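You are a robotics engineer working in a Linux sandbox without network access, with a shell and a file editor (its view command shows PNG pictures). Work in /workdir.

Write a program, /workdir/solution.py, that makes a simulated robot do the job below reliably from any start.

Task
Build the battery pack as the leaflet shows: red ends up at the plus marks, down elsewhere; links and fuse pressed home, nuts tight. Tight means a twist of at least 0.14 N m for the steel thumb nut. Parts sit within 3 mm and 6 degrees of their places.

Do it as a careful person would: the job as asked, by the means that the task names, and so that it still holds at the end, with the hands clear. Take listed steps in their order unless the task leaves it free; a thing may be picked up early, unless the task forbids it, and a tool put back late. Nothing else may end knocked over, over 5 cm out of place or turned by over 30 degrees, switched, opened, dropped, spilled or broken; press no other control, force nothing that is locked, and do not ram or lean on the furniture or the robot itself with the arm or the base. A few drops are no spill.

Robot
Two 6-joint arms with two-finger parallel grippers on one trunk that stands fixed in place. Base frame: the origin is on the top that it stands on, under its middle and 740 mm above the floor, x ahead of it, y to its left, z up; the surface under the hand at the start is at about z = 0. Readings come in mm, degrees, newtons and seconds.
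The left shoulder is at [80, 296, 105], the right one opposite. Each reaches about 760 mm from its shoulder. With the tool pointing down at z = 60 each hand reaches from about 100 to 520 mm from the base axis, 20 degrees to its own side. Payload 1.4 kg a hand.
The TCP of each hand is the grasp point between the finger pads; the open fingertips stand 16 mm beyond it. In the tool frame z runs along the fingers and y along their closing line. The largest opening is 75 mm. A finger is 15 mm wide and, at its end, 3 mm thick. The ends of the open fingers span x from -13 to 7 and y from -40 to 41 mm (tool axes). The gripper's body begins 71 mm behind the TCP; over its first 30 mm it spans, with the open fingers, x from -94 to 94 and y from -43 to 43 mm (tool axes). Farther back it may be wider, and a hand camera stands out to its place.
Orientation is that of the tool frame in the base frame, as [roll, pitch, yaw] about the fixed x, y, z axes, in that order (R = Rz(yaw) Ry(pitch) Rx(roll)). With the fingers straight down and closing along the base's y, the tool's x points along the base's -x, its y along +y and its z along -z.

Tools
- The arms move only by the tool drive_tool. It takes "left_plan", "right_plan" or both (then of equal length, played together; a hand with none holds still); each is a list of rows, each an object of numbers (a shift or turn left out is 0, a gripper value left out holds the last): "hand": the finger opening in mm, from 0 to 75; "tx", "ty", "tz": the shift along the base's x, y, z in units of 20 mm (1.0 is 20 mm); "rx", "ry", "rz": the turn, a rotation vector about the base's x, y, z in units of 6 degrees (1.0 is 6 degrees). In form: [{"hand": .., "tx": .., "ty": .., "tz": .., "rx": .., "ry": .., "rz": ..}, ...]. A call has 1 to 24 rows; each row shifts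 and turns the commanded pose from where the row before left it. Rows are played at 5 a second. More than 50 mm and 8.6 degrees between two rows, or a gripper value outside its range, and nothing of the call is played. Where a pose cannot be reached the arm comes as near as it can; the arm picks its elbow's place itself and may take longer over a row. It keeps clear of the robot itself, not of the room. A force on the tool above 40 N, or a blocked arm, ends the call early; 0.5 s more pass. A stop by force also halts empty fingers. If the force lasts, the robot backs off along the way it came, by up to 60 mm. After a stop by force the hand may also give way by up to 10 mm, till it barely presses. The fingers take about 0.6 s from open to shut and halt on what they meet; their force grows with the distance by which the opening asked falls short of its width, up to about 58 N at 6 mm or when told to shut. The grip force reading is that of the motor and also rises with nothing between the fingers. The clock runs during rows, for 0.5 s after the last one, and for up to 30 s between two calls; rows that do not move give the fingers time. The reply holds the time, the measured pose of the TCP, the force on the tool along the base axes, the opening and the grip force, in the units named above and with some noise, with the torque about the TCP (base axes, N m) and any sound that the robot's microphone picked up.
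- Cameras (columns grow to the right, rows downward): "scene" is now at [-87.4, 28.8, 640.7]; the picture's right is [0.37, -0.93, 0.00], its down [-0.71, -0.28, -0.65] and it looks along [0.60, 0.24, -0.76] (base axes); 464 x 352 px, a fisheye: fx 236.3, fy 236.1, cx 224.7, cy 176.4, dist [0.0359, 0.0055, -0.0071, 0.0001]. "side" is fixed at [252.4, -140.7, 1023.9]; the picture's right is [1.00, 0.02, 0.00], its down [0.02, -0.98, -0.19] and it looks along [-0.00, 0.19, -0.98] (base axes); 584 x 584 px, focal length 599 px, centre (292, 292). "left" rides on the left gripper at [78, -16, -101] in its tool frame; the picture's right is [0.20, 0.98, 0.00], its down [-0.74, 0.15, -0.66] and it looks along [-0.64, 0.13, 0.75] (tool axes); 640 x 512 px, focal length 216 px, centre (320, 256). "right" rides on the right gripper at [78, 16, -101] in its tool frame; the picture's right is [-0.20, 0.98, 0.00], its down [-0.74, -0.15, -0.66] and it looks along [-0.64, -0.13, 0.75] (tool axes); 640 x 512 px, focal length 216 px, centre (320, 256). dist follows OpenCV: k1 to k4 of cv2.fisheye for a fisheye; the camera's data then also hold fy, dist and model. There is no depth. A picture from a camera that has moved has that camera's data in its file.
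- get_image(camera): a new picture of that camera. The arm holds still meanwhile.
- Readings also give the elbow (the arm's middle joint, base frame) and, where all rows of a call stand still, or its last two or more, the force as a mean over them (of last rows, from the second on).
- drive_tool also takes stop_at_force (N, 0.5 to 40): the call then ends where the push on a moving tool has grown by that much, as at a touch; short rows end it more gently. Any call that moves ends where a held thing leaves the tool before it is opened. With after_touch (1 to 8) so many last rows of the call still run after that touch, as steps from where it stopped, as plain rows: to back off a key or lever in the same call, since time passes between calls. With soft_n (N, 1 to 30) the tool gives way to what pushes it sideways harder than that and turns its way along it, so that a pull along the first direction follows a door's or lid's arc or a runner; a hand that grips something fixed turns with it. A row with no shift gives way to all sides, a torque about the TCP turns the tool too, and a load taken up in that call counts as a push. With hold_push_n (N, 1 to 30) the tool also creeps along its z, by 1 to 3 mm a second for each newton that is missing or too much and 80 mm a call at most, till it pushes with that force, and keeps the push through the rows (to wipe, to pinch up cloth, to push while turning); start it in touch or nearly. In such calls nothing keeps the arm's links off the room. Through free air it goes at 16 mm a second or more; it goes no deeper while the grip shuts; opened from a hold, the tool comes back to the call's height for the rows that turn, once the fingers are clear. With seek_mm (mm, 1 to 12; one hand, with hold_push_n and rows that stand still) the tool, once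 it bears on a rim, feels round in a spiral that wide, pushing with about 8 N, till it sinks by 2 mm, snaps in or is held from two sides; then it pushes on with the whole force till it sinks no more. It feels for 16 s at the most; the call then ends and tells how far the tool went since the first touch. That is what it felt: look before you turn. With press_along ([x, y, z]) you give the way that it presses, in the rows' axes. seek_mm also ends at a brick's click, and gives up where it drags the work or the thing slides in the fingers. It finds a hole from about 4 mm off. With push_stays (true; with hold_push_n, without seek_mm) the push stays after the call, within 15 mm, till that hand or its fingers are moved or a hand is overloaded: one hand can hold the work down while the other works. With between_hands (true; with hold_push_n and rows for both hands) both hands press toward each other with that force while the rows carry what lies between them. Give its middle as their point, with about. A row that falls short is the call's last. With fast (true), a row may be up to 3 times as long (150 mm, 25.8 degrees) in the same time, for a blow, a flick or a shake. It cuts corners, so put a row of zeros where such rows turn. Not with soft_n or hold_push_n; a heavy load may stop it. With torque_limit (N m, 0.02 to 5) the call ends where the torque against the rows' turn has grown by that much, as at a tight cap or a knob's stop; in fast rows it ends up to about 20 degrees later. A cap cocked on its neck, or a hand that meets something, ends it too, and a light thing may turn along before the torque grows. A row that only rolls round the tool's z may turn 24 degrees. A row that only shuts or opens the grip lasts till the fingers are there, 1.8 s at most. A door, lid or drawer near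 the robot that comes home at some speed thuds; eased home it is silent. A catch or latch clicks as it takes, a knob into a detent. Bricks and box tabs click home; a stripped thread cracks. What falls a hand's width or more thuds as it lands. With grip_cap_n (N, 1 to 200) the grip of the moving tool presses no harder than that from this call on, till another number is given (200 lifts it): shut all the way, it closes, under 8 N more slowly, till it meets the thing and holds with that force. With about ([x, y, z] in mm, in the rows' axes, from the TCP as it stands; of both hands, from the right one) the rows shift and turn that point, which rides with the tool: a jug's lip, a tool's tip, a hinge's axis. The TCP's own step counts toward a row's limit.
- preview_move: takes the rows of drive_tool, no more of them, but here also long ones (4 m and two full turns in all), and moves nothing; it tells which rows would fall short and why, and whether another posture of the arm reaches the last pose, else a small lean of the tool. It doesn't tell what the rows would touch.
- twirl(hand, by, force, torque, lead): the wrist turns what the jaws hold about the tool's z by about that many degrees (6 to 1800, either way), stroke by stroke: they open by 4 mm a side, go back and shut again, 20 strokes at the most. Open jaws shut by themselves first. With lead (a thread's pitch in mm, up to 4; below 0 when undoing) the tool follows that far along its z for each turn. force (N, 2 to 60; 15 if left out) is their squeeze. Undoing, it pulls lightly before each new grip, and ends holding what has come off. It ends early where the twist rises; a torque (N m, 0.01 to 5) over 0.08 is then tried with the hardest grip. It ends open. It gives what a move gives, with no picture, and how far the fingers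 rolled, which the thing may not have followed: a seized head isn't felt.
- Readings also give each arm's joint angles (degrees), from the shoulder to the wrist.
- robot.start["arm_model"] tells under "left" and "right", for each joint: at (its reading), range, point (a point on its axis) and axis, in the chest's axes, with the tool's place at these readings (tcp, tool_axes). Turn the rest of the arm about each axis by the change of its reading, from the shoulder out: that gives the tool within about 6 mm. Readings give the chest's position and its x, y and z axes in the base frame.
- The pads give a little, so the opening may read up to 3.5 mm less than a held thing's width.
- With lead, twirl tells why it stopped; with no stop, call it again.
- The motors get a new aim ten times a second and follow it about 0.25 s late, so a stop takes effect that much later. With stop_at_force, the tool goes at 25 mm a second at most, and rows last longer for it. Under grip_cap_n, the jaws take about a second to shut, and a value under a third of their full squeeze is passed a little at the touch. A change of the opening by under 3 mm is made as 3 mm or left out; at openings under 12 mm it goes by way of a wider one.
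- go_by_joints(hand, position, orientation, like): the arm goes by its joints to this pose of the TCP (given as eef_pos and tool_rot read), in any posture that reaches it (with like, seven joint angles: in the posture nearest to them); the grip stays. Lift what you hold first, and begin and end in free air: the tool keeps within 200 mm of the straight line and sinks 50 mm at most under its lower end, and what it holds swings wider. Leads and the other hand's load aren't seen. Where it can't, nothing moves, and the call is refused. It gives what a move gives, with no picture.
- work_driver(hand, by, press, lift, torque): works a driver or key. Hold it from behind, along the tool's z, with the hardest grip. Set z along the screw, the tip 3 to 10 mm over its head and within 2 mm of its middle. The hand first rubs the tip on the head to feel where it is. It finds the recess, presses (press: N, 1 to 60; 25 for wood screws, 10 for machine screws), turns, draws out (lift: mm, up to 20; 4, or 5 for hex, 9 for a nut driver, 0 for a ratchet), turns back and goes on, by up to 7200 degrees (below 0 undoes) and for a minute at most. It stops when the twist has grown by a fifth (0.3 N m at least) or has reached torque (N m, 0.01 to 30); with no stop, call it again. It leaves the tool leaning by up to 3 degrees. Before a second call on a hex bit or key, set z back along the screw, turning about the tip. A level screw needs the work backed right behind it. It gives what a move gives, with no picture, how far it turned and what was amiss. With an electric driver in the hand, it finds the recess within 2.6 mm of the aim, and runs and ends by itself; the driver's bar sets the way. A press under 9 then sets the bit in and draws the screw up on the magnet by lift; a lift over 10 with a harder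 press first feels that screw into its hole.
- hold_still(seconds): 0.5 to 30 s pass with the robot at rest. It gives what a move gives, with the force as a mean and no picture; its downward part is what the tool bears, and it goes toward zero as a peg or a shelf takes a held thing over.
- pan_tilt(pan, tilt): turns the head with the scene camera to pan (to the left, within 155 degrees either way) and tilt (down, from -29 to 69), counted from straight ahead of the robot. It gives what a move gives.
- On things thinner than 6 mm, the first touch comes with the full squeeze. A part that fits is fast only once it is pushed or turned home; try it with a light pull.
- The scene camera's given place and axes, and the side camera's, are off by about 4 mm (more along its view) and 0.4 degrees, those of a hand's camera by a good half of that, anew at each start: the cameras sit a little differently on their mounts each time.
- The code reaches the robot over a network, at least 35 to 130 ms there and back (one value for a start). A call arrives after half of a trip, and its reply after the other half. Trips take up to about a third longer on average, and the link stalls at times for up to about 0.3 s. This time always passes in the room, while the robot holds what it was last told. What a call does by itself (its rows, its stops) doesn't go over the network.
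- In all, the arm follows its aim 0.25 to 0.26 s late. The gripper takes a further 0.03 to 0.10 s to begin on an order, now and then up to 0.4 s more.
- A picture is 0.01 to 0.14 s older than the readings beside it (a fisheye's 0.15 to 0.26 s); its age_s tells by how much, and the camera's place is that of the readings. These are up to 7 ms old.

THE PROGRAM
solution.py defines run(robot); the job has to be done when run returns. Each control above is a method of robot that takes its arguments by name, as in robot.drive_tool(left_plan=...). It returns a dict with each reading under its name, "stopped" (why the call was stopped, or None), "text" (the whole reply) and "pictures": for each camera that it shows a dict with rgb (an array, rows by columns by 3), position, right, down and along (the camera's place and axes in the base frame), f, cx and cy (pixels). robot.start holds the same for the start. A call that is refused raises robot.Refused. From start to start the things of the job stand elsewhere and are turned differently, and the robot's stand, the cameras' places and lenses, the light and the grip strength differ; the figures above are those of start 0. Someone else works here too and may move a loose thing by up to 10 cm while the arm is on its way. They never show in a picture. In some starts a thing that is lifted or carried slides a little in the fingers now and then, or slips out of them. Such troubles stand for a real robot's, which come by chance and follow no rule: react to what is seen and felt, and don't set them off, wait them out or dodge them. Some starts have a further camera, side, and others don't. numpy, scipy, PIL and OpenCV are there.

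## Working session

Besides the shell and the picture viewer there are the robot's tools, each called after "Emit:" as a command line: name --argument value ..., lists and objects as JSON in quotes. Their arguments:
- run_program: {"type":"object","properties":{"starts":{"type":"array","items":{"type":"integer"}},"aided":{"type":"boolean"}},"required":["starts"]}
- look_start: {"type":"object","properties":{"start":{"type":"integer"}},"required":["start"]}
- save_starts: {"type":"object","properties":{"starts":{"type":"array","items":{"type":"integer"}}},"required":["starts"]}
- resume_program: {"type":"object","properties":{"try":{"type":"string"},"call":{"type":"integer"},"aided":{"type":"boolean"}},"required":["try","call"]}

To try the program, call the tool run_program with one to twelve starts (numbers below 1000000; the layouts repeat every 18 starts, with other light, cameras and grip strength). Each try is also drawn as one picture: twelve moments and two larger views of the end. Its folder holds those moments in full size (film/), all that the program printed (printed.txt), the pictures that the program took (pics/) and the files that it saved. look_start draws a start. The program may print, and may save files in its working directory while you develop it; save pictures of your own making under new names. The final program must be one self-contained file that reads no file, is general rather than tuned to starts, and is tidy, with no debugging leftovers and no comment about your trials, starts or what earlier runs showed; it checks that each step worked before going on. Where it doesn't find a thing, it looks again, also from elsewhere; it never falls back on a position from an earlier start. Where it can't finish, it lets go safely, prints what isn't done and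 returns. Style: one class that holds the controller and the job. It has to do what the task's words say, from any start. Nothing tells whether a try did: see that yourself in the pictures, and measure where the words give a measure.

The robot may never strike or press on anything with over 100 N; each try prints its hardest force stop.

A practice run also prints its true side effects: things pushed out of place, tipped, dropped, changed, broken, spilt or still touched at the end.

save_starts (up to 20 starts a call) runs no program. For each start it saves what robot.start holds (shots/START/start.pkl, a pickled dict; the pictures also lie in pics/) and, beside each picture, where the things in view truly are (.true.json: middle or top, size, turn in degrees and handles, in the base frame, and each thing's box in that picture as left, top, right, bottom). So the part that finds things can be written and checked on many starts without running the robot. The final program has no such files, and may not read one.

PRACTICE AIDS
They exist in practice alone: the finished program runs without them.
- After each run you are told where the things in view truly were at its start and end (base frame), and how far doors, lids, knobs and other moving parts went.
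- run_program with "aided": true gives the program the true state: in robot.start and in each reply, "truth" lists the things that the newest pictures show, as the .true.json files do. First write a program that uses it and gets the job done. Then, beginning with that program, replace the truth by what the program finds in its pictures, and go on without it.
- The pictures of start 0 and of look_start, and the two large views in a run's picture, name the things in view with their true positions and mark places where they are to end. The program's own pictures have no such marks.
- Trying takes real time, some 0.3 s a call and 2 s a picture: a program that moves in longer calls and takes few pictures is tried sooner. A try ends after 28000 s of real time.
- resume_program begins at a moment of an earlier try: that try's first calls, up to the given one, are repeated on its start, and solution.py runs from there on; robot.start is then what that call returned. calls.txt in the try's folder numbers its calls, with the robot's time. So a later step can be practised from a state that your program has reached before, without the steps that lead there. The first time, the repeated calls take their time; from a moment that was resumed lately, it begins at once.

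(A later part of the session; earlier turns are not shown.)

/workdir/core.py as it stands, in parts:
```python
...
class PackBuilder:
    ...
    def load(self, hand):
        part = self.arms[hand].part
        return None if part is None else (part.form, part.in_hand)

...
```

Emit:
run_program --starts '[1,22]'

```text
start 1: the program ran to its end; ended at 54 s after 61 calls; force stops 0; side effects: none; picture: runs/016_start1/film.png
truly, at the start (base frame, mm): light blue lithium cell middle [274.0, 126.0, 43.0], turned 48.0 degrees; light blue lithium cell middle [416.0, 225.0, 33.0], turned 57.0 degrees; light blue lithium cell middle [244.0, 277.0, 33.0], turned 98.0 degrees; light blue lithium cell middle [235.0, 143.0, 43.0], turned -4.0 degrees; light blue lithium cell middle [308.0, 217.0, 43.0], turned -90.0 degrees; light blue lithium cell middle [421.0, 112.0, 33.0], turned -39.0 degrees; light blue lithium cell middle [382.0, 131.0, 43.0], turned 67.0 degrees; light blue lithium cell middle [364.0, 95.0, 43.0], turned -178.0 degrees; white cell holder middle [203.0, -10.0, 22.0], turned -90.0 degrees; black spacer middle [364.0, -185.0, 17.0], turned -90.0 degrees; black spacer middle [327.0, -210.0, 17.0], turned -135.0 degrees; protection board middle [375.0, -10.0, 25.0], turned -90.0 degrees; orange link middle [155.0, -148.0, 13.0], turned -180.0 degrees; orange link middle [338.0, -300.0, 12.0], turned -110.0 degrees; orange link middle [276.0, -323.0, 7.0], turned -56.0 degrees; orange link middle [145.0, -258.0, 12.0], turned -177.0 degrees
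truly, at the end (base frame, mm): light blue lithium cell middle [274.0, 126.0, 43.0], turned 48.0 degrees; light blue lithium cell middle [416.0, 225.0, 33.0], turned 57.0 degrees; light blue lithium cell middle [244.0, 277.0, 33.0], turned 98.0 degrees; light blue lithium cell middle [235.0, 143.0, 43.0], turned -4.0 degrees; light blue lithium cell middle [308.0, 217.0, 43.0], turned -90.0 degrees; light blue lithium cell middle [421.0, 112.0, 33.0], turned -39.0 degrees; light blue lithium cell middle [382.0, 131.0, 43.0], turned 67.0 degrees; light blue lithium cell middle [364.0, 95.0, 43.0], turned -178.0 degrees; white cell holder middle [203.0, -10.0, 22.0], turned -90.0 degrees; black spacer middle [364.0, -185.0, 17.0], turned -90.0 degrees; black spacer middle [327.0, -210.0, 17.0], turned -135.0 degrees; protection board middle [375.0, -10.0, 25.0], turned -90.0 degrees; orange link middle [155.0, -148.0, 13.0], turned -180.0 degrees; orange link middle [338.0, -300.0, 12.0], turned -110.0 degrees; orange link middle [276.0, -323.0, 7.0], turned -56.0 degrees; orange link middle [145.0, -258.0, 12.0], turned -177.0 degrees
calls 61 pics 0 sim 54 cpu 0 wait 40

start 22: the program ran to its end; ended at 53 s after 61 calls; force stops 0; side effects: none; picture: runs/016_start22/film.png
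truly, at the start (base frame, mm): light blue lithium cell middle [227.0, 229.0, 43.0], turned 35.0 degrees; light blue lithium cell middle [175.0, 186.0, 9.0], turned -90.0 degrees; light blue lithium cell middle [201.0, 297.0, 9.0], turned 23.0 degrees; light blue lithium cell middle [358.0, 255.0, 43.0], turned 172.0 degrees; light blue lithium cell middle [469.0, 177.0, 33.0], turned -169.0 degrees; light blue lithium cell middle [427.0, 123.0, 43.0], turned -159.0 degrees; light blue lithium cell middle [448.0, -123.0, 43.0], turned -46.0 degrees; light blue lithium cell middle [478.0, 124.0, 33.0], turned 174.0 degrees; white cell holder middle [253.0, -10.0, 22.0], turned -90.0 degrees; black spacer middle [476.0, 34.0, 7.0], turned -177.0 degrees; black spacer middle [453.0, -228.0, 17.0], turned 126.0 degrees; protection board middle [425.0, -10.0, 25.0], turned -90.0 degrees; orange link middle [194.0, -186.0, 12.0], turned 180.0 degrees; orange link middle [343.0, -302.0, 9.0], turned -75.0 degrees; orange link middle [318.0, -205.0, 17.0], turned -174.0 degrees; orange link middle [200.0, -269.0, 12.0], turned 180.0 degrees
truly, at the end (base frame, mm): light blue lithium cell middle [227.0, 229.0, 43.0], turned 35.0 degrees; light blue lithium cell middle [175.0, 186.0, 9.0], turned -90.0 degrees; light blue lithium cell middle [201.0, 297.0, 9.0], turned 23.0 degrees; light blue lithium cell middle [358.0, 255.0, 43.0], turned 172.0 degrees; light blue lithium cell middle [469.0, 177.0, 33.0], turned -169.0 degrees; light blue lithium cell middle [427.0, 123.0, 43.0], turned -159.0 degrees; light blue lithium cell middle [448.0, -123.0, 43.0], turned -46.0 degrees; light blue lithium cell middle [478.0, 124.0, 33.0], turned 174.0 degrees; white cell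 holder middle [253.0, -10.0, 22.0], turned -90.0 degrees; black spacer middle [476.0, 34.0, 7.0], turned -177.0 degrees; black spacer middle [453.0, -228.0, 17.0], turned 126.0 degrees; protection board middle [425.0, -10.0, 25.0], turned -90.0 degrees; orange link middle [194.0, -186.0, 12.0], turned 180.0 degrees; orange link middle [343.0, -302.0, 9.0], turned -75.0 degrees; orange link middle [318.0, -205.0, 17.0], turned -174.0 degrees; orange link middle [200.0, -269.0, 12.0], turned 180.0 degrees
calls 61 pics 0 sim 53 cpu 0 wait 39
```

```bash
cd /workdir && python - <<'E'
import pickle,numpy as np
np.set_printoptions(suppress=True,precision=2,linewidth=200,floatmode='fixed')
w=np.array([1,-1,1,1,1,1.])
A,B=[pickle.load(open(f'runs/016_start{n}/log.pkl','rb')) for n in (1,22)]
for k,((c,q),(_,p)) in enumerate(zip(A,B)):
    if k>=44 or k%2==1: print('%.2f'%c[0],(q-c)*w,(p-c)*w)
E
```

```text
0.24 [ 0.15 -0.21 -0.54 -0.01  0.08 -0.15] [-0.07  0.06 -0.05 -0.24 -0.33 -0.18]
0.48 [ 0.11 -0.28 -0.71 -0.05 -0.15 -0.29] [-0.11 -0.13 -0.40 -0.21 -0.37 -0.41]
0.72 [ 0.05 -0.29 -0.59 -0.12 -0.12 -0.16] [-0.32 -0.30 -0.59 -0.12 -0.51 -0.62]
0.96 [ 0.08 -0.45 -0.78  0.08 -0.16 -0.33] [-0.06 -0.17 -0.46  0.03 -0.09 -0.47]
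1.20 [ 0.20 -0.30 -0.48 -0.10 -0.04 -0.21] [-0.30 -0.05 -0.21 -0.12 -0.32 -0.61]
1.44 [ 0.31 -0.12 -0.23 -0.19  0.08 -0.00] [-0.22 -0.00 -0.32 -0.10 -0.29 -0.43]
1.20 [ 0.32 -0.24 -0.58  0.17  0.22  0.20] [-0.18 -0.11 -0.51  0.12 -0.17 -0.29]
0.96 [ 0.47 -0.56 -0.98  0.49  0.46  0.46] [-0.10 -0.08 -0.37  0.36  0.08 -0.01]
0.72 [ 0.31 -0.34 -0.77  0.53  0.39  0.60] [ 0.04 -0.09 -0.48  0.29  0.38 -0.06]
0.48 [ 0.30 -0.23 -0.57  0.07  0.37  0.39] [-0.20 -0.20 -0.72  0.44  0.21  0.10]
0.24 [ 0.47 -0.50 -1.09  0.36  0.60  0.56] [-0.08 -0.16 -0.45  0.06  0.40  0.01]
0.00 [ 0.36 -0.48 -1.23  0.65  0.46  0.36] [ 0.02 -0.05 -0.47  0.33  0.39 -0.08]
-0.24 [ 0.31 -0.51 -1.34  0.86  0.39  0.51] [ 0.12 -0.35 -0.84  0.53  0.60  0.02]
-0.48 [ 0.27 -0.16 -0.77  0.49  0.36  0.37] [ 0.05 -0.09 -0.58  0.46  0.49 -0.04]
-0.72 [ 0.46 -0.31 -0.85  0.66  0.57  0.46] [-0.08  0.11 -0.29  0.42  0.46 -0.17]
-0.48 [ 0.37 -0.40 -0.67  0.25  0.34  0.27] [-0.27 -0.01 -0.40  0.17  0.23 -0.36]
-0.24 [ 0.23 -0.32 -0.62  0.03  0.20  0.03] [-0.37  0.04 -0.15 -0.06 -0.00 -0.56]
0.00 [ 0.19 -0.29 -0.65 -0.25 -0.02 -0.11] [-0.44 -0.02 -0.26 -0.26 -0.25 -0.83]
0.24 [ 0.12 -0.33 -0.65 -0.02 -0.13 -0.18] [-0.27 -0.07 -0.43 -0.07 -0.11 -0.67]
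0.48 [ 0.08 -0.37 -0.66  0.01 -0.02 -0.12] [-0.12 -0.04 -0.47 -0.05 -0.07 -0.42]
0.72 [ 0.11 -0.50 -0.99  0.17 -0.03 -0.19] [-0.22 -0.23 -0.57  0.03 -0.22 -0.72]
0.96 [ 0.01 -0.54 -0.80  0.21 -0.27 -0.39] [-0.19 -0.28 -0.52 -0.21 -0.21 -0.60]
2.46 [-0.05 -0.31 -0.11 -0.60 -0.26 -0.27] [-0.05 -0.04  0.04 -0.46 -0.31 -0.47]
0.96 [ 0.45 -0.14 -0.41  0.24  0.48  0.53] [-0.07  0.01 -0.18  0.05  0.19  0.02]
2.46 [ 0.15 -0.42 -0.67 -0.04 -0.23 -0.07] [-0.44 -0.46 -0.52 -0.42 -0.26 -0.85]
0.96 [ 0.48 -0.22 -0.63  0.47  0.48  0.56] [-0.18  0.16  0.27 -0.24  0.25 -0.19]
1.26 [ 0.28 -0.32 -0.57  0.22  0.17  0.26] [-0.24 -0.06  0.13 -0.43  0.06 -0.44]
1.56 [ 0.14 -0.24 -0.27 -0.09 -0.02  0.02] [-0.08 -0.13 -0.27 -0.08 -0.01 -0.49]
1.86 [ 0.30 -0.38 -0.51 -0.19 -0.00 -0.12] [-0.28 -0.07 -0.17 -0.42 -0.31 -0.79]
2.16 [ 0.23 -0.62 -0.92  0.20 -0.06  0.01] [-0.18 -0.08 -0.29  0.01 -0.08 -0.69]
2.16 [ 0.24 -0.63 -0.93  0.21 -0.06  0.02] [-0.22 -0.09 -0.30  0.01 -0.18 -0.73]
2.16 [ 0.24 -0.63 -0.93  0.21 -0.06  0.02] [-0.22 -0.09 -0.30  0.01 -0.18 -0.73]
6.16 [-0.08 -0.33 -0.20 -0.47 -0.33 -0.57] [-0.48 -0.05  0.12 -0.57 -0.22 -0.96]
2.16 [ 0.09 -0.29 -0.53  0.16  0.26  0.17] [-0.65 -0.18  0.03 -0.48  0.26 -0.46]
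6.16 [ 0.23 -0.70 -1.26  0.28 -0.10 -0.16] [-0.53 -0.25 -0.13 -0.53 -0.23 -1.11]
5.66 [ 0.20 -0.39 -0.80  0.07  0.12  0.00] [-0.38  0.10  0.16 -0.41  0.09 -0.76]
5.16 [ 0.26 -0.45 -1.06  0.63  0.33  0.46] [-0.23 -0.06 -0.23 -0.01  0.42 -0.32]
5.16 [ 0.26 -0.45 -1.06  0.63  0.33  0.46] [-0.24 -0.08 -0.25 -0.01  0.42 -0.33]
```

```bash
cd /workdir && ls && wc -l src/*.py
```

```text
G.pkl
__pycache__
both.sh
build.py
core.py
dev.py
devjob.py
devlog.py
ex.py
kin.py
lk.py
old
pics
reg.pkl
runs
shots
solution.py
src
start0
t10.py
t11.py
t12.py
t13.py
t14.py
t15.py
t16.py
t17.py
t18.py
t19.py
t20.py
t21.py
t8.py
t9.py
tails
util.py
v
   261 src/a_geom.py
   117 src/b2_things.py
   147 src/b_model.py
   360 src/c2_find.py
   338 src/c_vision.py
    95 src/d_grips.py
   216 src/e1_motion.py
   159 src/e2_look.py
   111 src/e3_plan.py
   152 src/e4_handle.py
    60 src/e5_job.py
  2016 total
```

```bash
cd /workdir && cat src/a_geom.py src/b_model.py src/b2_things.py
```

```text
"""Builds the battery pack of the leaflet with two arms and their hand cameras.

Lengths are in mm and angles in degrees; a pose is a 4 x 4 matrix. The "world" frame has
its origin on the table under the middle of the pack's base, with y along the pack.
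"""
import contextlib
import functools
import heapq
import itertools
from types import SimpleNamespace

import cv2
import numpy as np
from scipy.spatial.transform import Rotation

HANDS = ("left", "right")
OTHER = {"left": "right", "right": "left"}
UP = np.array([0.0, 0.0, 1.0])


# ---------------------------------------------------------------- poses

def turn(vector):
    """Rotation matrix of a rotation vector in degrees."""
    return cv2.Rodrigues(np.radians(np.asarray(vector, float)))[0]


def angles(rotation):
    """Rotation vector, in degrees, of a rotation matrix."""
    return Rotation.from_matrix(rotation).as_rotvec(degrees=True)


def pose(at=(0, 0, 0), rotation=np.eye(3)):
    result = np.eye(4)
    result[:3, :3], result[:3, 3] = rotation, at
    return result


def spin(x=0.0, y=0.0, z=0.0):
    return pose(rotation=turn([x, y, z]))


def shift(x=0.0, y=0.0, z=0.0):
    return pose((x, y, z))


inverse = np.linalg.inv


def apply(frame, points):
    """Points carried by a pose, or by each of a stack of poses."""
    offset = frame[:3, 3] if frame.ndim == 2 else frame[:, None, :3, 3]
    return np.asarray(points, float) @ np.swapaxes(frame[..., :3, :3], -1, -2) + offset


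def unit(vectors):
    vectors = np.asarray(vectors, float)
    return vectors / np.maximum(np.linalg.norm(vectors, axis=-1, keepdims=True), 1e-9)


def axes(z, x):
    """Rotation with this z axis and an x axis as near to x as can be."""
    z = unit(z)
    x = unit(np.asarray(x, float) - z * np.dot(x, z))
    return np.column_stack([x, np.cross(z, x), z])


def twist(frame):
    """Shift and rotation vector of a pose, as six numbers."""
    return np.concatenate([frame[..., :3, 3], angles(frame[..., :3, :3])], -1)


def untwist(six):
    """The pose of a twist, or of each of a stack of twists."""
    return pose(six[:3], turn(six[3:])) if np.ndim(six) == 1 else np.array([untwist(row) for row in six])


def apart(first, second):
    """Distance and angle between two poses."""
    step = twist(inverse(first) @ second)
    return np.linalg.norm(step[:3]), np.linalg.norm(step[3:])


def between(first, second, share):
    rotation = turn(share * angles(second[:3, :3] @ first[:3, :3].T)) @ first[:3, :3]
    return pose(first[:3, 3] + share * (second[:3, 3] - first[:3, 3]), rotation)


def moved(frame, step):
    """The pose shifted by a step given in the outer frame."""
    return pose(step) @ frame


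def carry_cover(cover, frame):
    """The covariance of a twist, restated for a frame that rides at this pose."""
    back, lever = frame[:3, :3].T, np.radians(np.cross(np.eye(3), frame[:3, 3])).T
    slopes = np.block([[back, back @ lever], [0 * back, back]])
    return slopes @ cover @ slopes.T


def doubt(*spreads):
    """Covariance from standard deviations: one for the shifts and one for the turns, or all six."""
    return np.diag(np.square(np.repeat(spreads, 6 // len(spreads)), dtype=float))


def least_by(keys, values, count):
    """For each key below count, the least of its values."""
    least = np.full(count, np.inf)
    np.minimum.at(least, keys, values)
    return least


def cheapest(start, onward, patience):
    """Best-first search that tests a step only when its turn has come.

    onward(state) yields (cost, least cost still to come, key, test); the test returns the next
    state or None. A state with the key None is a goal. The result is (cost, states) or None.
    """
    heap, reached, order = [(0.0, 0, 0.0, "start", lambda: start, [])], set(), itertools.count(1)
    while heap and patience > 0:
        _, _, spent, key, test, trail = heapq.heappop(heap)
        if key in reached:
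            continue
        patience -= 1
        state = test()
        if state is None:
            continue
        if key is None:
            return spent, trail[1:] + [state]
        reached.add(key)
        for cost, rest, step_key, step_test in onward(state):
            heapq.heappush(heap, (spent + cost + rest, next(order), spent + cost, step_key, step_test, trail + [state]))
    return None


# ---------------------------------------------------------------- arm kinematics

UPPER_ARM, FOREARM, FOREARM_BEND, WRIST = 264.0, 252.2, 13.76, 73.9
WRIST_TO_TCP = np.array([43.6, 0.0, 167.0])
ARM_FOOT = {"left": np.array([60.0, 300.0, 105.0]), "right": np.array([60.0, -300.0, 105.0])}
MIRROR = {"left": -1, "right": 1}
JOINT_LOW = np.array([-110.0, -85, 8, -87, 14, -116])
JOINT_HIGH = np.array([110.0, 112, 168, 87, 166, 116])
JOINT_MIDDLE = np.array([20.0, 30, 80, 50, 90, 0])
PARKED = np.array([-22.0, -32, 116, 66, 90, 0])


def about(axis, degrees):
    """Rotation matrices about one coordinate axis, for an array of angles."""
    c, s = np.cos(np.radians(degrees)), np.sin(np.radians(degrees))
    result = np.zeros(np.shape(degrees) + (3, 3))
    i, j = (axis + 1) % 3, (axis + 2) % 3
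    result[..., axis, axis] = 1
    result[..., i, i], result[..., j, j], result[..., j, i], result[..., i, j] = c, c, s, -s
    return result


def chain(hand, q):
    """Tool pose, joint centres and joint axes for joint angles q (..., 6)."""
    q, side = np.asarray(q, float), MIRROR[hand]
    swing = about(2, side * q[..., 0])
    shoulder = ARM_FOOT[hand] + 20 * swing[..., 0]
    elbow = shoulder + UPPER_ARM * (swing @ about(1, q[..., 1]))[..., 2]
    fore = swing @ about(1, q[..., 1] + q[..., 2] - FOREARM_BEND)
    knuckle = elbow + FOREARM * fore[..., 2]
    pitched = swing @ about(1, q[..., 1] + q[..., 2] + q[..., 3])
    wrist = knuckle + WRIST * pitched[..., 2]
    rotation = pitched @ about(0, side * (q[..., 4] - 90)) @ about(2, side * q[..., 5])
    tool = np.zeros(q.shape[:-1] + (4, 4))
    tool[..., :3, :3], tool[..., :3, 3], tool[..., 3, 3] = rotation, wrist + rotation @ WRIST_TO_TCP, 1
    centres = np.stack([0 * wrist + ARM_FOOT[hand], shoulder, elbow, knuckle, wrist, wrist], -2)
    lines = np.stack([side * swing[..., 2], swing[..., 1], swing[..., 1], swing[..., 1],
                      side * pitched[..., 0], side * rotation[..., 2]], -2)
    return tool, centres, lines


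def joints_for(hand, tool):
    """Joint angles (..., 6) for tool poses, elbow up; NaN where the arm is too short."""
    side, rotation = MIRROR[hand], tool[..., :3, :3]
    wrist = tool[..., :3, 3] - rotation @ WRIST_TO_TCP - ARM_FOOT[hand]
    swing = np.degrees(np.arctan2(wrist[..., 1], wrist[..., 0]))
    local = about(2, -swing) @ rotation
    lean = -np.degrees(np.arcsin(np.clip(local[..., 1, 2], -1, 1)))
    pitch = np.degrees(np.arctan2(local[..., 0, 2], local[..., 2, 2])) % 360
    rest = about(0, -lean) @ about(1, -pitch) @ local
    roll = np.degrees(np.arctan2(rest[..., 1, 0], rest[..., 0, 0]))
    out = np.hypot(wrist[..., 0], wrist[..., 1]) - 20 - WRIST * np.sin(np.radians(pitch))
    rise = wrist[..., 2] - WRIST * np.cos(np.radians(pitch))
    cosine = (out ** 2 + rise ** 2 - UPPER_ARM ** 2 - FOREARM ** 2) / (2 * UPPER_ARM * FOREARM)
    bend = np.arccos(np.where(np.abs(cosine) <= 1, cosine, np.nan))
    lift = np.degrees(np.arctan2(out, rise)
                      - np.arctan2(FOREARM * np.sin(bend), UPPER_ARM + FOREARM * np.cos(bend)))
    elbow = np.degrees(bend) + FOREARM_BEND
    return np.stack([side * swing, lift, elbow, pitch - lift - elbow, 90 + side * lean, side * roll], -1)


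def joint_room(q):
    """Degrees that are left to the nearest joint limit, or till the hand meets its own upper arm."""
    room = np.array(np.nan_to_num(np.minimum(q - JOINT_LOW, JOINT_HIGH - q).min(-1), nan=-99.0))
    folded = (room > -9) & (q[..., 2] > 100)
    tool, centres, _ = chain("right", q[folded])
    shoulder, upper = centres[:, 1:2], centres[:, 2:3] - centres[:, 1:2]
    corners = apply(tool, [(90, 16, -112), (-80, 20, -72), (-80, -20, -72), (0, 0, -15)]) - shoulder
    share = np.clip((corners * upper).sum(2, keepdims=True) / UPPER_ARM ** 2, 0, 1)
    room[folded] = np.minimum(room[folded], (np.linalg.norm(corners - share * upper, axis=2).min(1) - 78) / 3)
    return room


# How the true arm departs from its readings. Each joint has an offset, a scale error and a sag
# under the hand's weight; the foot is shifted and tilted; the tool sits a little askew.
FLAW_SPREAD = np.array([3.0] * 6 + [0.7] * 6 + [0.3, 0.3, 0.3, 0.5, 0.5, 0.3]
                       + [7, 7, 5, 1.3, 1.3, 0.3] + [1.5, 1.5, 1.5, 0.3, 0.3, 0.3])


def flaw_terms(hand, q):
    """What the offset, the scale error and the sag of each joint are multiplied by."""
    tool, centres, lines = chain(hand, q)
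    weight = (tool @ [-35.0, 0, -100, 1])[..., None, :3]
    return np.stack([1 + 0 * q, (q - JOINT_MIDDLE) / 57, np.cross(lines, weight - centres)[..., 2] / 100], -2)


def joint_flaws(hand, q, flaws):
    return (flaw_terms(hand, q) * flaws[:18].reshape(3, 6)).sum(-2)


def foot_flaw(hand, flaws):
    return pose(ARM_FOOT[hand]) @ untwist(flaws[18:24]) @ pose(-ARM_FOOT[hand])


def flawed_chain(hand, q, flaws):
    """Like chain, but where the arm truly is when it reads q."""
    tool, centres, lines = chain(hand, q + joint_flaws(hand, q, flaws))
    foot = foot_flaw(hand, flaws)
    return foot @ tool @ untwist(flaws[24:]), apply(foot, centres), lines @ foot[:3, :3].T


def flaw_slopes(hand, q, flaws):
    """True tool poses for postures (n, 6), and their twists per unit of each flaw."""
    tool, centres, lines = flawed_chain(hand, q, flaws)
    at, rotation, every = tool[:, None, :3, 3], tool[:, :3, :3], np.tile(np.eye(3), (len(q), 1, 1))

    def swung(ways, pivots):
        return np.concatenate([np.radians(np.cross(ways, at - pivots)) @ rotation, ways @ rotation], -1)

    joints = (flaw_terms(hand, q)[..., None] * swung(lines, centres)[:, None]).reshape(len(q), 18, 6)
    slopes = [joints, np.concatenate([rotation, 0 * rotation], -1), swung(every, ARM_FOOT[hand]),
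              np.tile(np.eye(6), (len(q), 1, 1))]
    return tool, np.concatenate(slopes, 1).transpose(0, 2, 1)


def fit_flaws(hand, sightings, flaws):
    """The flaws that best explain sightings (posture, true tool pose, weight), and their covariance."""
    q, seen, weights = (np.array(column) for column in zip(*sightings))
    for _ in range(3):
        tool, slopes = flaw_slopes(hand, q, flaws)
        miss = twist(inverse(tool) @ seen)
        trust = weights / (1 + np.einsum("ni,nij,nj->n", miss, weights, miss) / 60)[:, None, None] ** 0.5
        weighted = (trust @ slopes).reshape(-1, len(flaws)).T
        known = np.diag(FLAW_SPREAD ** -2) + weighted @ slopes.reshape(-1, len(flaws))
        flaws = flaws + np.linalg.solve(known, weighted @ miss.ravel() - flaws / FLAW_SPREAD ** 2)
    return flaws, inverse(known)


# ---------------------------------------------------------------- shapes of things

PAINT = {"mat": (62, 95, 128), "plate": (125, 128, 126), "black": (24, 23, 22), "pit": (10, 9, 9),
         "shade": (52, 54, 50), "white": (222, 218, 204), "mark": (205, 200, 200), "rail": (180, 174, 165),
         "red": (185, 38, 30), "cell": (45, 128, 168), "orange": (205, 98, 24), "green": (10, 90, 42),
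         "yellow": (195, 165, 20), "fuse": (22, 88, 195), "steel": (170, 166, 155), "fins": (85, 82, 84),
         "hand": (30, 29, 28), "paper": (205, 198, 185)}
PALETTE = np.array(list(PAINT.values()), float)
CODE = {name: k for k, name in enumerate(PAINT)}


def box(x, y, z, paint, corner=0.0, edges=True):
    """A block; each of x, y, z is a range, or one number for a range about zero."""
    spans = np.array([(-s, s) if np.isscalar(s) else s for s in (x, y, z)], float)
    return SimpleNamespace(low=spans[:, 0], high=spans[:, 1], round=False, paint=paint,
                           corner=corner, edges=edges)


def rod(x, y, radius, z, paint, edges=True):
    solid = box((x - radius, x + radius), (y - radius, y + radius), z, paint, edges=edges)
    solid.round = True
    return solid


def spot(x, y, radius, z, paint):
    """A round mark or hole on a top face."""
    return rod(x, y, radius, (z, z + 0.02), paint)


def patch(x, y, z, paint):
    """A square mark or slot on a top face."""
    return box(x, y, (z, z + 0.02), paint)


def outline(solid, step):
    """Points on the edges of a solid and the edges' directions there."""
    low, high = solid.low, solid.high
    flat = high[2] - low[2] < 0.1
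    points, along = [], []
    if solid.round:
        radius = (high[0] - low[0]) / 2
        a = np.linspace(0, 2 * np.pi, max(12, int(2 * np.pi * radius / step)), endpoint=False)
        for z in (high[2],) if flat else (low[2], high[2]):
            points.append(np.c_[low[0] + radius * (1 + np.cos(a)), low[1] + radius * (1 + np.sin(a)), 0 * a + z])
            along.append(np.c_[-np.sin(a), np.cos(a), 0 * a])
        return np.vstack(points), np.vstack(along)
    for axis in range(2 if flat or solid.corner > 1 else 3):
        trim = solid.corner + 0.8
        length = high[axis] - low[axis] - 2 * trim
        if length < 0:
            continue
        count = int(length / max(step, length / 45)) + 1
        i, j = (axis + 1) % 3, (axis + 2) % 3
        for u, v in itertools.product((low[i], high[i]), (low[j], high[j])):
            line = np.zeros((count, 3))
            line[:, axis], line[:, i], line[:, j] = low[axis] + trim + length * (np.arange(count) + 0.5) / count, u, v
            if not flat or line[0, 2] == high[2]:
                points.append(line)
                along.append(np.tile(np.eye(3)[axis], (count, 1)))
    return np.vstack(points + [np.zeros((0, 3))]), np.vstack(along + [np.zeros((0, 3))])


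def shape(solids, step=2.0):
    """Solids packed into arrays, with the points of their edges."""
    low, high = np.array([s.low for s in solids]), np.array([s.high for s in solids])
    drawn = [(k, *outline(s, step)) for k, s in enumerate(solids) if s.edges]
    drawn.append((0, np.zeros((0, 3)), np.zeros((0, 3))))
    return SimpleNamespace(
        solids=solids, low=low, high=high, step=step, round=np.array([s.round for s in solids]),
        paint=np.array([CODE[s.paint] for s in solids]), bulky=high[:, 2] - low[:, 2] > 0.1,
        least=low.min(0), most=high.max(0), owner=np.concatenate([np.full(len(p), k) for k, p, _ in drawn]),
        points=np.vstack([p for _, p, _ in drawn]), along=np.vstack([a for _, _, a in drawn]))


def distance_to(form, points):
    """Signed distance from points, in the shape's frame, to the shape."""
    low, high, is_round = form.low[form.bulky], form.high[form.bulky], form.round[form.bulky]
    offset = np.abs(points[:, None] - (low + high) / 2)
    gap = offset - (high - low) / 2
    if is_round.any():
        gap[:, is_round, 0] = np.hypot(offset[:, is_round, 0], offset[:, is_round, 1]) - (high - low)[is_round, 0] / 2
        gap[:, is_round, 1] = -1e3
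    outside = np.maximum(gap, 0)
    return (np.sqrt(np.einsum("ijk,ijk->ij", outside, outside)) + np.minimum(gap.max(2), 0)).min(1)


def trace(bodies, origin, rays):
    """First hit of each ray among (shape, pose) bodies: its range, paint and body."""
    reach, paint, which = np.full(len(rays), 1e5), np.zeros(len(rays), int), np.full(len(rays), -1)
    for number, (form, frame) in enumerate(bodies):
        start = (origin - frame[:3, 3]) @ frame[:3, :3]
        way = rays @ frame[:3, :3] + 1e-12
        a, b = (form.least - start) / way, (form.most - start) / way
        enter, leave = np.minimum(a, b).max(1), np.maximum(a, b).min(1)
        near = np.flatnonzero((enter <= leave) & (leave > 0) & (enter < reach))
        if not len(near):
            continue
        way = way[near]
        spans = []
        for axis in range(3):
            a = (form.low[:, axis] - start[axis]) / way[:, axis, None]
            b = (form.high[:, axis] - start[axis]) / way[:, axis, None]
            spans.append((np.minimum(a, b), np.maximum(a, b)))
        enter, leave = np.maximum(spans[0][0], spans[1][0]), np.minimum(spans[0][1], spans[1][1])
        if form.round.any():
            low, high = form.low[form.round, :2], form.high[form.round, :2]
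            centre, flat = (low + high) / 2 - start[:2], (way[:, :2] ** 2).sum(1)[:, None]
            middle = way[:, :2] @ centre.T / flat
            half = middle ** 2 - ((centre ** 2).sum(1) - (high - low)[:, 0] ** 2 / 4) / flat
            half = np.where(half > 0, np.sqrt(np.abs(half)), -1.0)
            enter[:, form.round], leave[:, form.round] = middle - half, middle + half
        enter, leave = np.maximum(enter, spans[2][0]), np.minimum(leave, spans[2][1])
        enter[(enter > leave) | (enter < 1)] = 1e6
        first = enter.argmin(1)
        hit = enter[np.arange(len(near)), first]
        closer = hit < reach[near]
        near = near[closer]
        reach[near], paint[near], which[near] = hit[closer], form.paint[first[closer]], number
    return reach, paint, which


def clearance(centres, radii, bodies, far=16.0):
    """Least gap between each set of balls (sets, balls, 3) and the bodies; far at the most."""
    gaps = np.full(len(centres), far)
    low, high = centres - (radii[:, None] + far), centres + (radii[:, None] + far)
    set_low, set_high = low.min(1), high.max(1)
    for form, frame in bodies:
        middle = apply(frame, (form.least + form.most) / 2)
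        half = np.abs(frame[:3, :3]) @ (form.most - form.least) / 2
        sets = np.flatnonzero(((set_low < middle + half) & (set_high > middle - half)).all(1) & (gaps > -20))
        if len(sets):
            row, ball = np.nonzero(((low[sets] < middle + half) & (high[sets] > middle - half)).all(2))
            local = (centres[sets[row], ball] - frame[:3, 3]) @ frame[:3, :3]
            np.minimum.at(gaps, sets[row], distance_to(form, local) - radii[ball])
    return gaps


def ball_gaps(centres, radii, others, other_radii):
    """Least gap between each set of balls (sets, balls, 3) and one other set."""
    gaps = np.empty(len(centres))
    for k, balls in enumerate(centres):
        squares = (balls ** 2).sum(1)[:, None] + (others ** 2).sum(1) - 2 * balls @ others.T
        gaps[k] = (np.sqrt(np.abs(squares)) - radii[:, None] - other_radii).min()
    return gaps



# ---------------------------------------------------------------- the workplace and the parts

SEATS = [(x, y) for x in (18, -18) for y in (42, 14, -14, -42)]
ROWS, STUDS = (42, 14, -14, -42), (72, -72)
PLATE_TOP, BASE_TOP, SEAT_FLOOR, SHOULDER, STUD_TOP = 10.0, 27.0, 17.0, 73.0, 104.5
MARK_X, FUSE_Y = 34.5, -38.0
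PLUS_LAYOUT = [(x > 0) == (y in (14, -42)) for x, y in SEATS]


def base_shape(plus):
    """The pack's base in its fixture, with a red or white mark beside each seat."""
    return shape(
        [box(42, 85, (PLATE_TOP, BASE_TOP), "black", 5)] + [spot(x, y, 9.4, BASE_TOP, "pit") for x, y in SEATS]
        + [spot(np.sign(x) * MARK_X, y, 5.4, BASE_TOP, "red" if red else "mark") for (x, y), red in zip(SEATS, plus)]
        + [box(sorted((s * 43.2, s * 50.6)), 50.6, (PLATE_TOP, 20), "rail", 1) for s in (-1, 1)]
        + [box(24.8, sorted((s * 86.1, s * 93.6)), (PLATE_TOP, 20), "rail", 1) for s in (-1, 1)], 3)


FIXTURE = [
    shape([box((-129.6, 109.4), 269.5, (6.9, 9.9), "plate", 6), box((-129, 109), 269, (0, 7), "shade", edges=False)], 5),
    shape([box((-102.1, 82.1), (162.8, 247.2), (PLATE_TOP, 22), "black", 4)], 4),
    shape([box((-93, -71), (y - 7, y + 7), (PLATE_TOP, 18), "black", 1) for y in (-130, -168, -206, -244)]
          + [box((-2, 10), (-245, -219), (PLATE_TOP, 18), "black", 1)], 2.5)]
FITTINGS = [
    shape([solid for y in STUDS for solid in (rod(0, y, 5.2, (BASE_TOP, SHOULDER), "steel", False),
                                              rod(0, y, 2.5, (SHOULDER, STUD_TOP), "steel", False))]),
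    shape([rod(x, y, 2, (PLATE_TOP, 16), "steel", False) for x in (24, -20) for y in (-136, -176)]),
    shape([box(x, (y - 2.8, y + 2.8), (PLATE_TOP, 17.9), "black", edges=False)
           for x in ((63.5, 96.5), (-116, -68)) for y in (-49.2, 49.2)])]
TABLE = shape([box((-400, 400), (-900, 595), (-30, 0), "mat", edges=False)])
ROOM = [shape([box((52, 420), (268, 600), (335, 520), "paper", edges=False)]),
        shape([box((390, 420), 900, (0, 900), "paper", edges=False)]),
        shape([box((-90, 60), (-565, -372), (0, 35), "yellow", edges=False)]),
        shape([box((-330, 400), (-900, -610), (0, 70), "green", edges=False)])]
LEAFLET = shape([box((0, 6), 215, (0, 320), "paper", edges=False)])
STAND = shape([rod(0, 0, 52, (0, 30), "hand", False), rod(0, 0, 34, (30, 700), "hand", False)]
              + [box((24, 96), (y - 105, y + 105), (0, 22), "hand", edges=False) for y in (-300, 300)]
              + [rod(60, y, 42, (22, 90), "hand", False) for y in (-300, 300)])

SHAPES = {
    "cell": shape([rod(0, 0, 9, (0, 56), "cell"), rod(0, 0, 9, (56, 63.5), "red"),
                   rod(0, 0, 4, (63.5, 65), "steel", False)], 2),
    "holder": shape([box(29.9, 82, (0.2, 8), "white", 3)] + [spot(x, y, 9.5, 8, "shade") for x, y in SEATS]
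                    + [spot(0, y, 2.9, 8, "shade") for y in STUDS]
                    + [patch(5.2, (y - 3.2, y + 3.2), 8, "shade") for y in ROWS], 2.5),
    "link": shape([box(23.6, 6.2, (0.3, 9.7), "orange", 0.5), box(4.8, 2.9, (-7.9, 0.4), "orange")], 1.5),
    "spacer": shape([rod(0, 0, 5.5, (0, 14), "black")], 1.2),
    "board": shape([box(20, 82, (0, 1.6), "green", 1), box(4, (FUSE_Y - 10, FUSE_Y + 10), (1.6, 9.6), "black"),
                    box((-1.5, 13.7), (41.6, 50.6), (1.6, 10.3), "yellow"),
                    box(12.6, 14.6, (1.6, 13.6), "fins", edges=False)], 2),
    "nut": shape([rod(0, 0, 9.4, (5, 14), "steel"), rod(0, 0, 6, (0, 5), "steel"), spot(0, 0, 2.3, 14, "black")], 1.2),
    "fuse": shape([box(9.2, 2.7, (0, 11.1), "fuse"), box(2.3, 2.15, (-7.2, 0), "fuse"),
                   box(8.2, 0.5, (-7, 0), "steel", edges=False)], 1)}
# How a kind goes into its place: from what height it comes straight down, at what height above its
# place it meets the rim, the push that seats it, and how far the tool may lean meanwhile.
FITS = {kind: SimpleNamespace(rise=rise, entry=entry, push=push, lean=lean) for kind, rise, entry, push, lean in (
    ("cell", 72, 10, 25, 62), ("holder", 40, 31.5, 25, 45), ("link", 28, 8, 30, 62), ("spacer", 32, 23.5, 12, 62),
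    ("board", 24, 9.5, 12, 45), ("nut", 24, 8, 6, 6), ("fuse", 24, 7.2, 30, 62))}
NEEDED = {"cell": 8, "holder": 1, "link": 4, "spacer": 2, "board": 1, "nut": 2, "fuse": 1}


# ---------------------------------------------------------------- the gripper

TIP, FINGER_FRONT, OPEN = 16.0, 7.0, 74.0


def finger_back(z):
    return np.interp(z, [-58, -50, -36, -18, -5, 8, 13, 16], [-94, -75, -52, -34, -22.5, -10.8, -7, -3])


def finger_thickness(z):
    return np.interp(z, [-55, -30, -12, 16], [22, 15, 7.6, 2.8])


@functools.lru_cache(maxsize=None)
def gripper_shape(width):
    """The gripper as a camera sees it, a little oversize."""
    solids = [box((-94, 8), 45, (-100, -64), "hand", edges=False), rod(-44, 0, 31, (-200, -100), "hand", False)]
    levels = [-64, -52, -40, -29, -19, -10, -3, 3, 8, 12, 16.5]
    for low, high in zip(levels, levels[1:]):
        for side in (-1, 1):
            span = sorted((side * (width / 2 + 0.2), side * (width / 2 + finger_thickness(low) + 0.5)))
            solids.append(box((finger_back(low), FINGER_FRONT + 0.5), span, (low, high), "hand", edges=False))
    return shape(solids)


@functools.lru_cache(maxsize=None)
def gripper_balls(hand, width):
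    """Balls that fill the gripper and its camera: centres in the tool frame, and radii."""
    balls, z = [], TIP - 1.6
    while z > -62:
        radius = finger_thickness(z) / 2
        back, front = finger_back(z) + 1.2 * radius, FINGER_FRONT - radius
        for x in np.linspace(back, front, int((front - back) / (1.7 * radius)) + 2):
            balls += [(x, side * (width / 2 + radius), z, radius + 0.04 * (TIP - 2 - z)) for side in (-1, 1)]
        z -= 1.6 * radius
    balls += [(x, y, -82, 23) for x in (-78, -54, -31, -8) for y in (-29, 0, 29)]
    balls += [(-44, 0, z, 36) for z in (-115, -145, -175)] + [(x, (x + 44) / 8 * MIRROR[hand], -120, 13) for x in (0, 20, 40, 60)]
    balls += [(-90, y, -57, 6.5) for y in np.linspace(-1, 1, 9) * max(42, width / 2 + 16)] + [(86, y * MIRROR[hand], -112, 20) for y in (5, 27)]
    balls = np.array(balls)
    return balls[:, :3], balls[:, 3]


ARM_RADII = np.array([42.0] * 6 + [50] + [40] * 5 + [44, 40, 38, 42, 38, 40, 38])


def arm_balls(centres, lines):
    """Centres of balls along the links of an arm; see ARM_RADII. The forearm and the wrist are cranked."""
    shoulder, elbow, knuckle, wrist = (centres[..., k, None, :] for k in (1, 2, 3, 4))
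    shares, hinge = np.arange(6)[:, None] / 6, lines[..., 2, None, :]
    crank, outward = np.cross(unit(knuckle - elbow), hinge), np.cross(unit(wrist - knuckle), hinge)
    forearm = elbow + shares * (knuckle - elbow) + np.array([0, 44, 38, 28, 18, 9])[:, None] * crank
    return np.concatenate([shoulder + shares * (elbow - shoulder), forearm, knuckle, (knuckle + wrist) / 2, wrist,
                           wrist + 56 * outward, wrist + 76 * outward, (knuckle + wrist) / 2 + 48 * outward,
                           knuckle + 22 * outward], -2)
```

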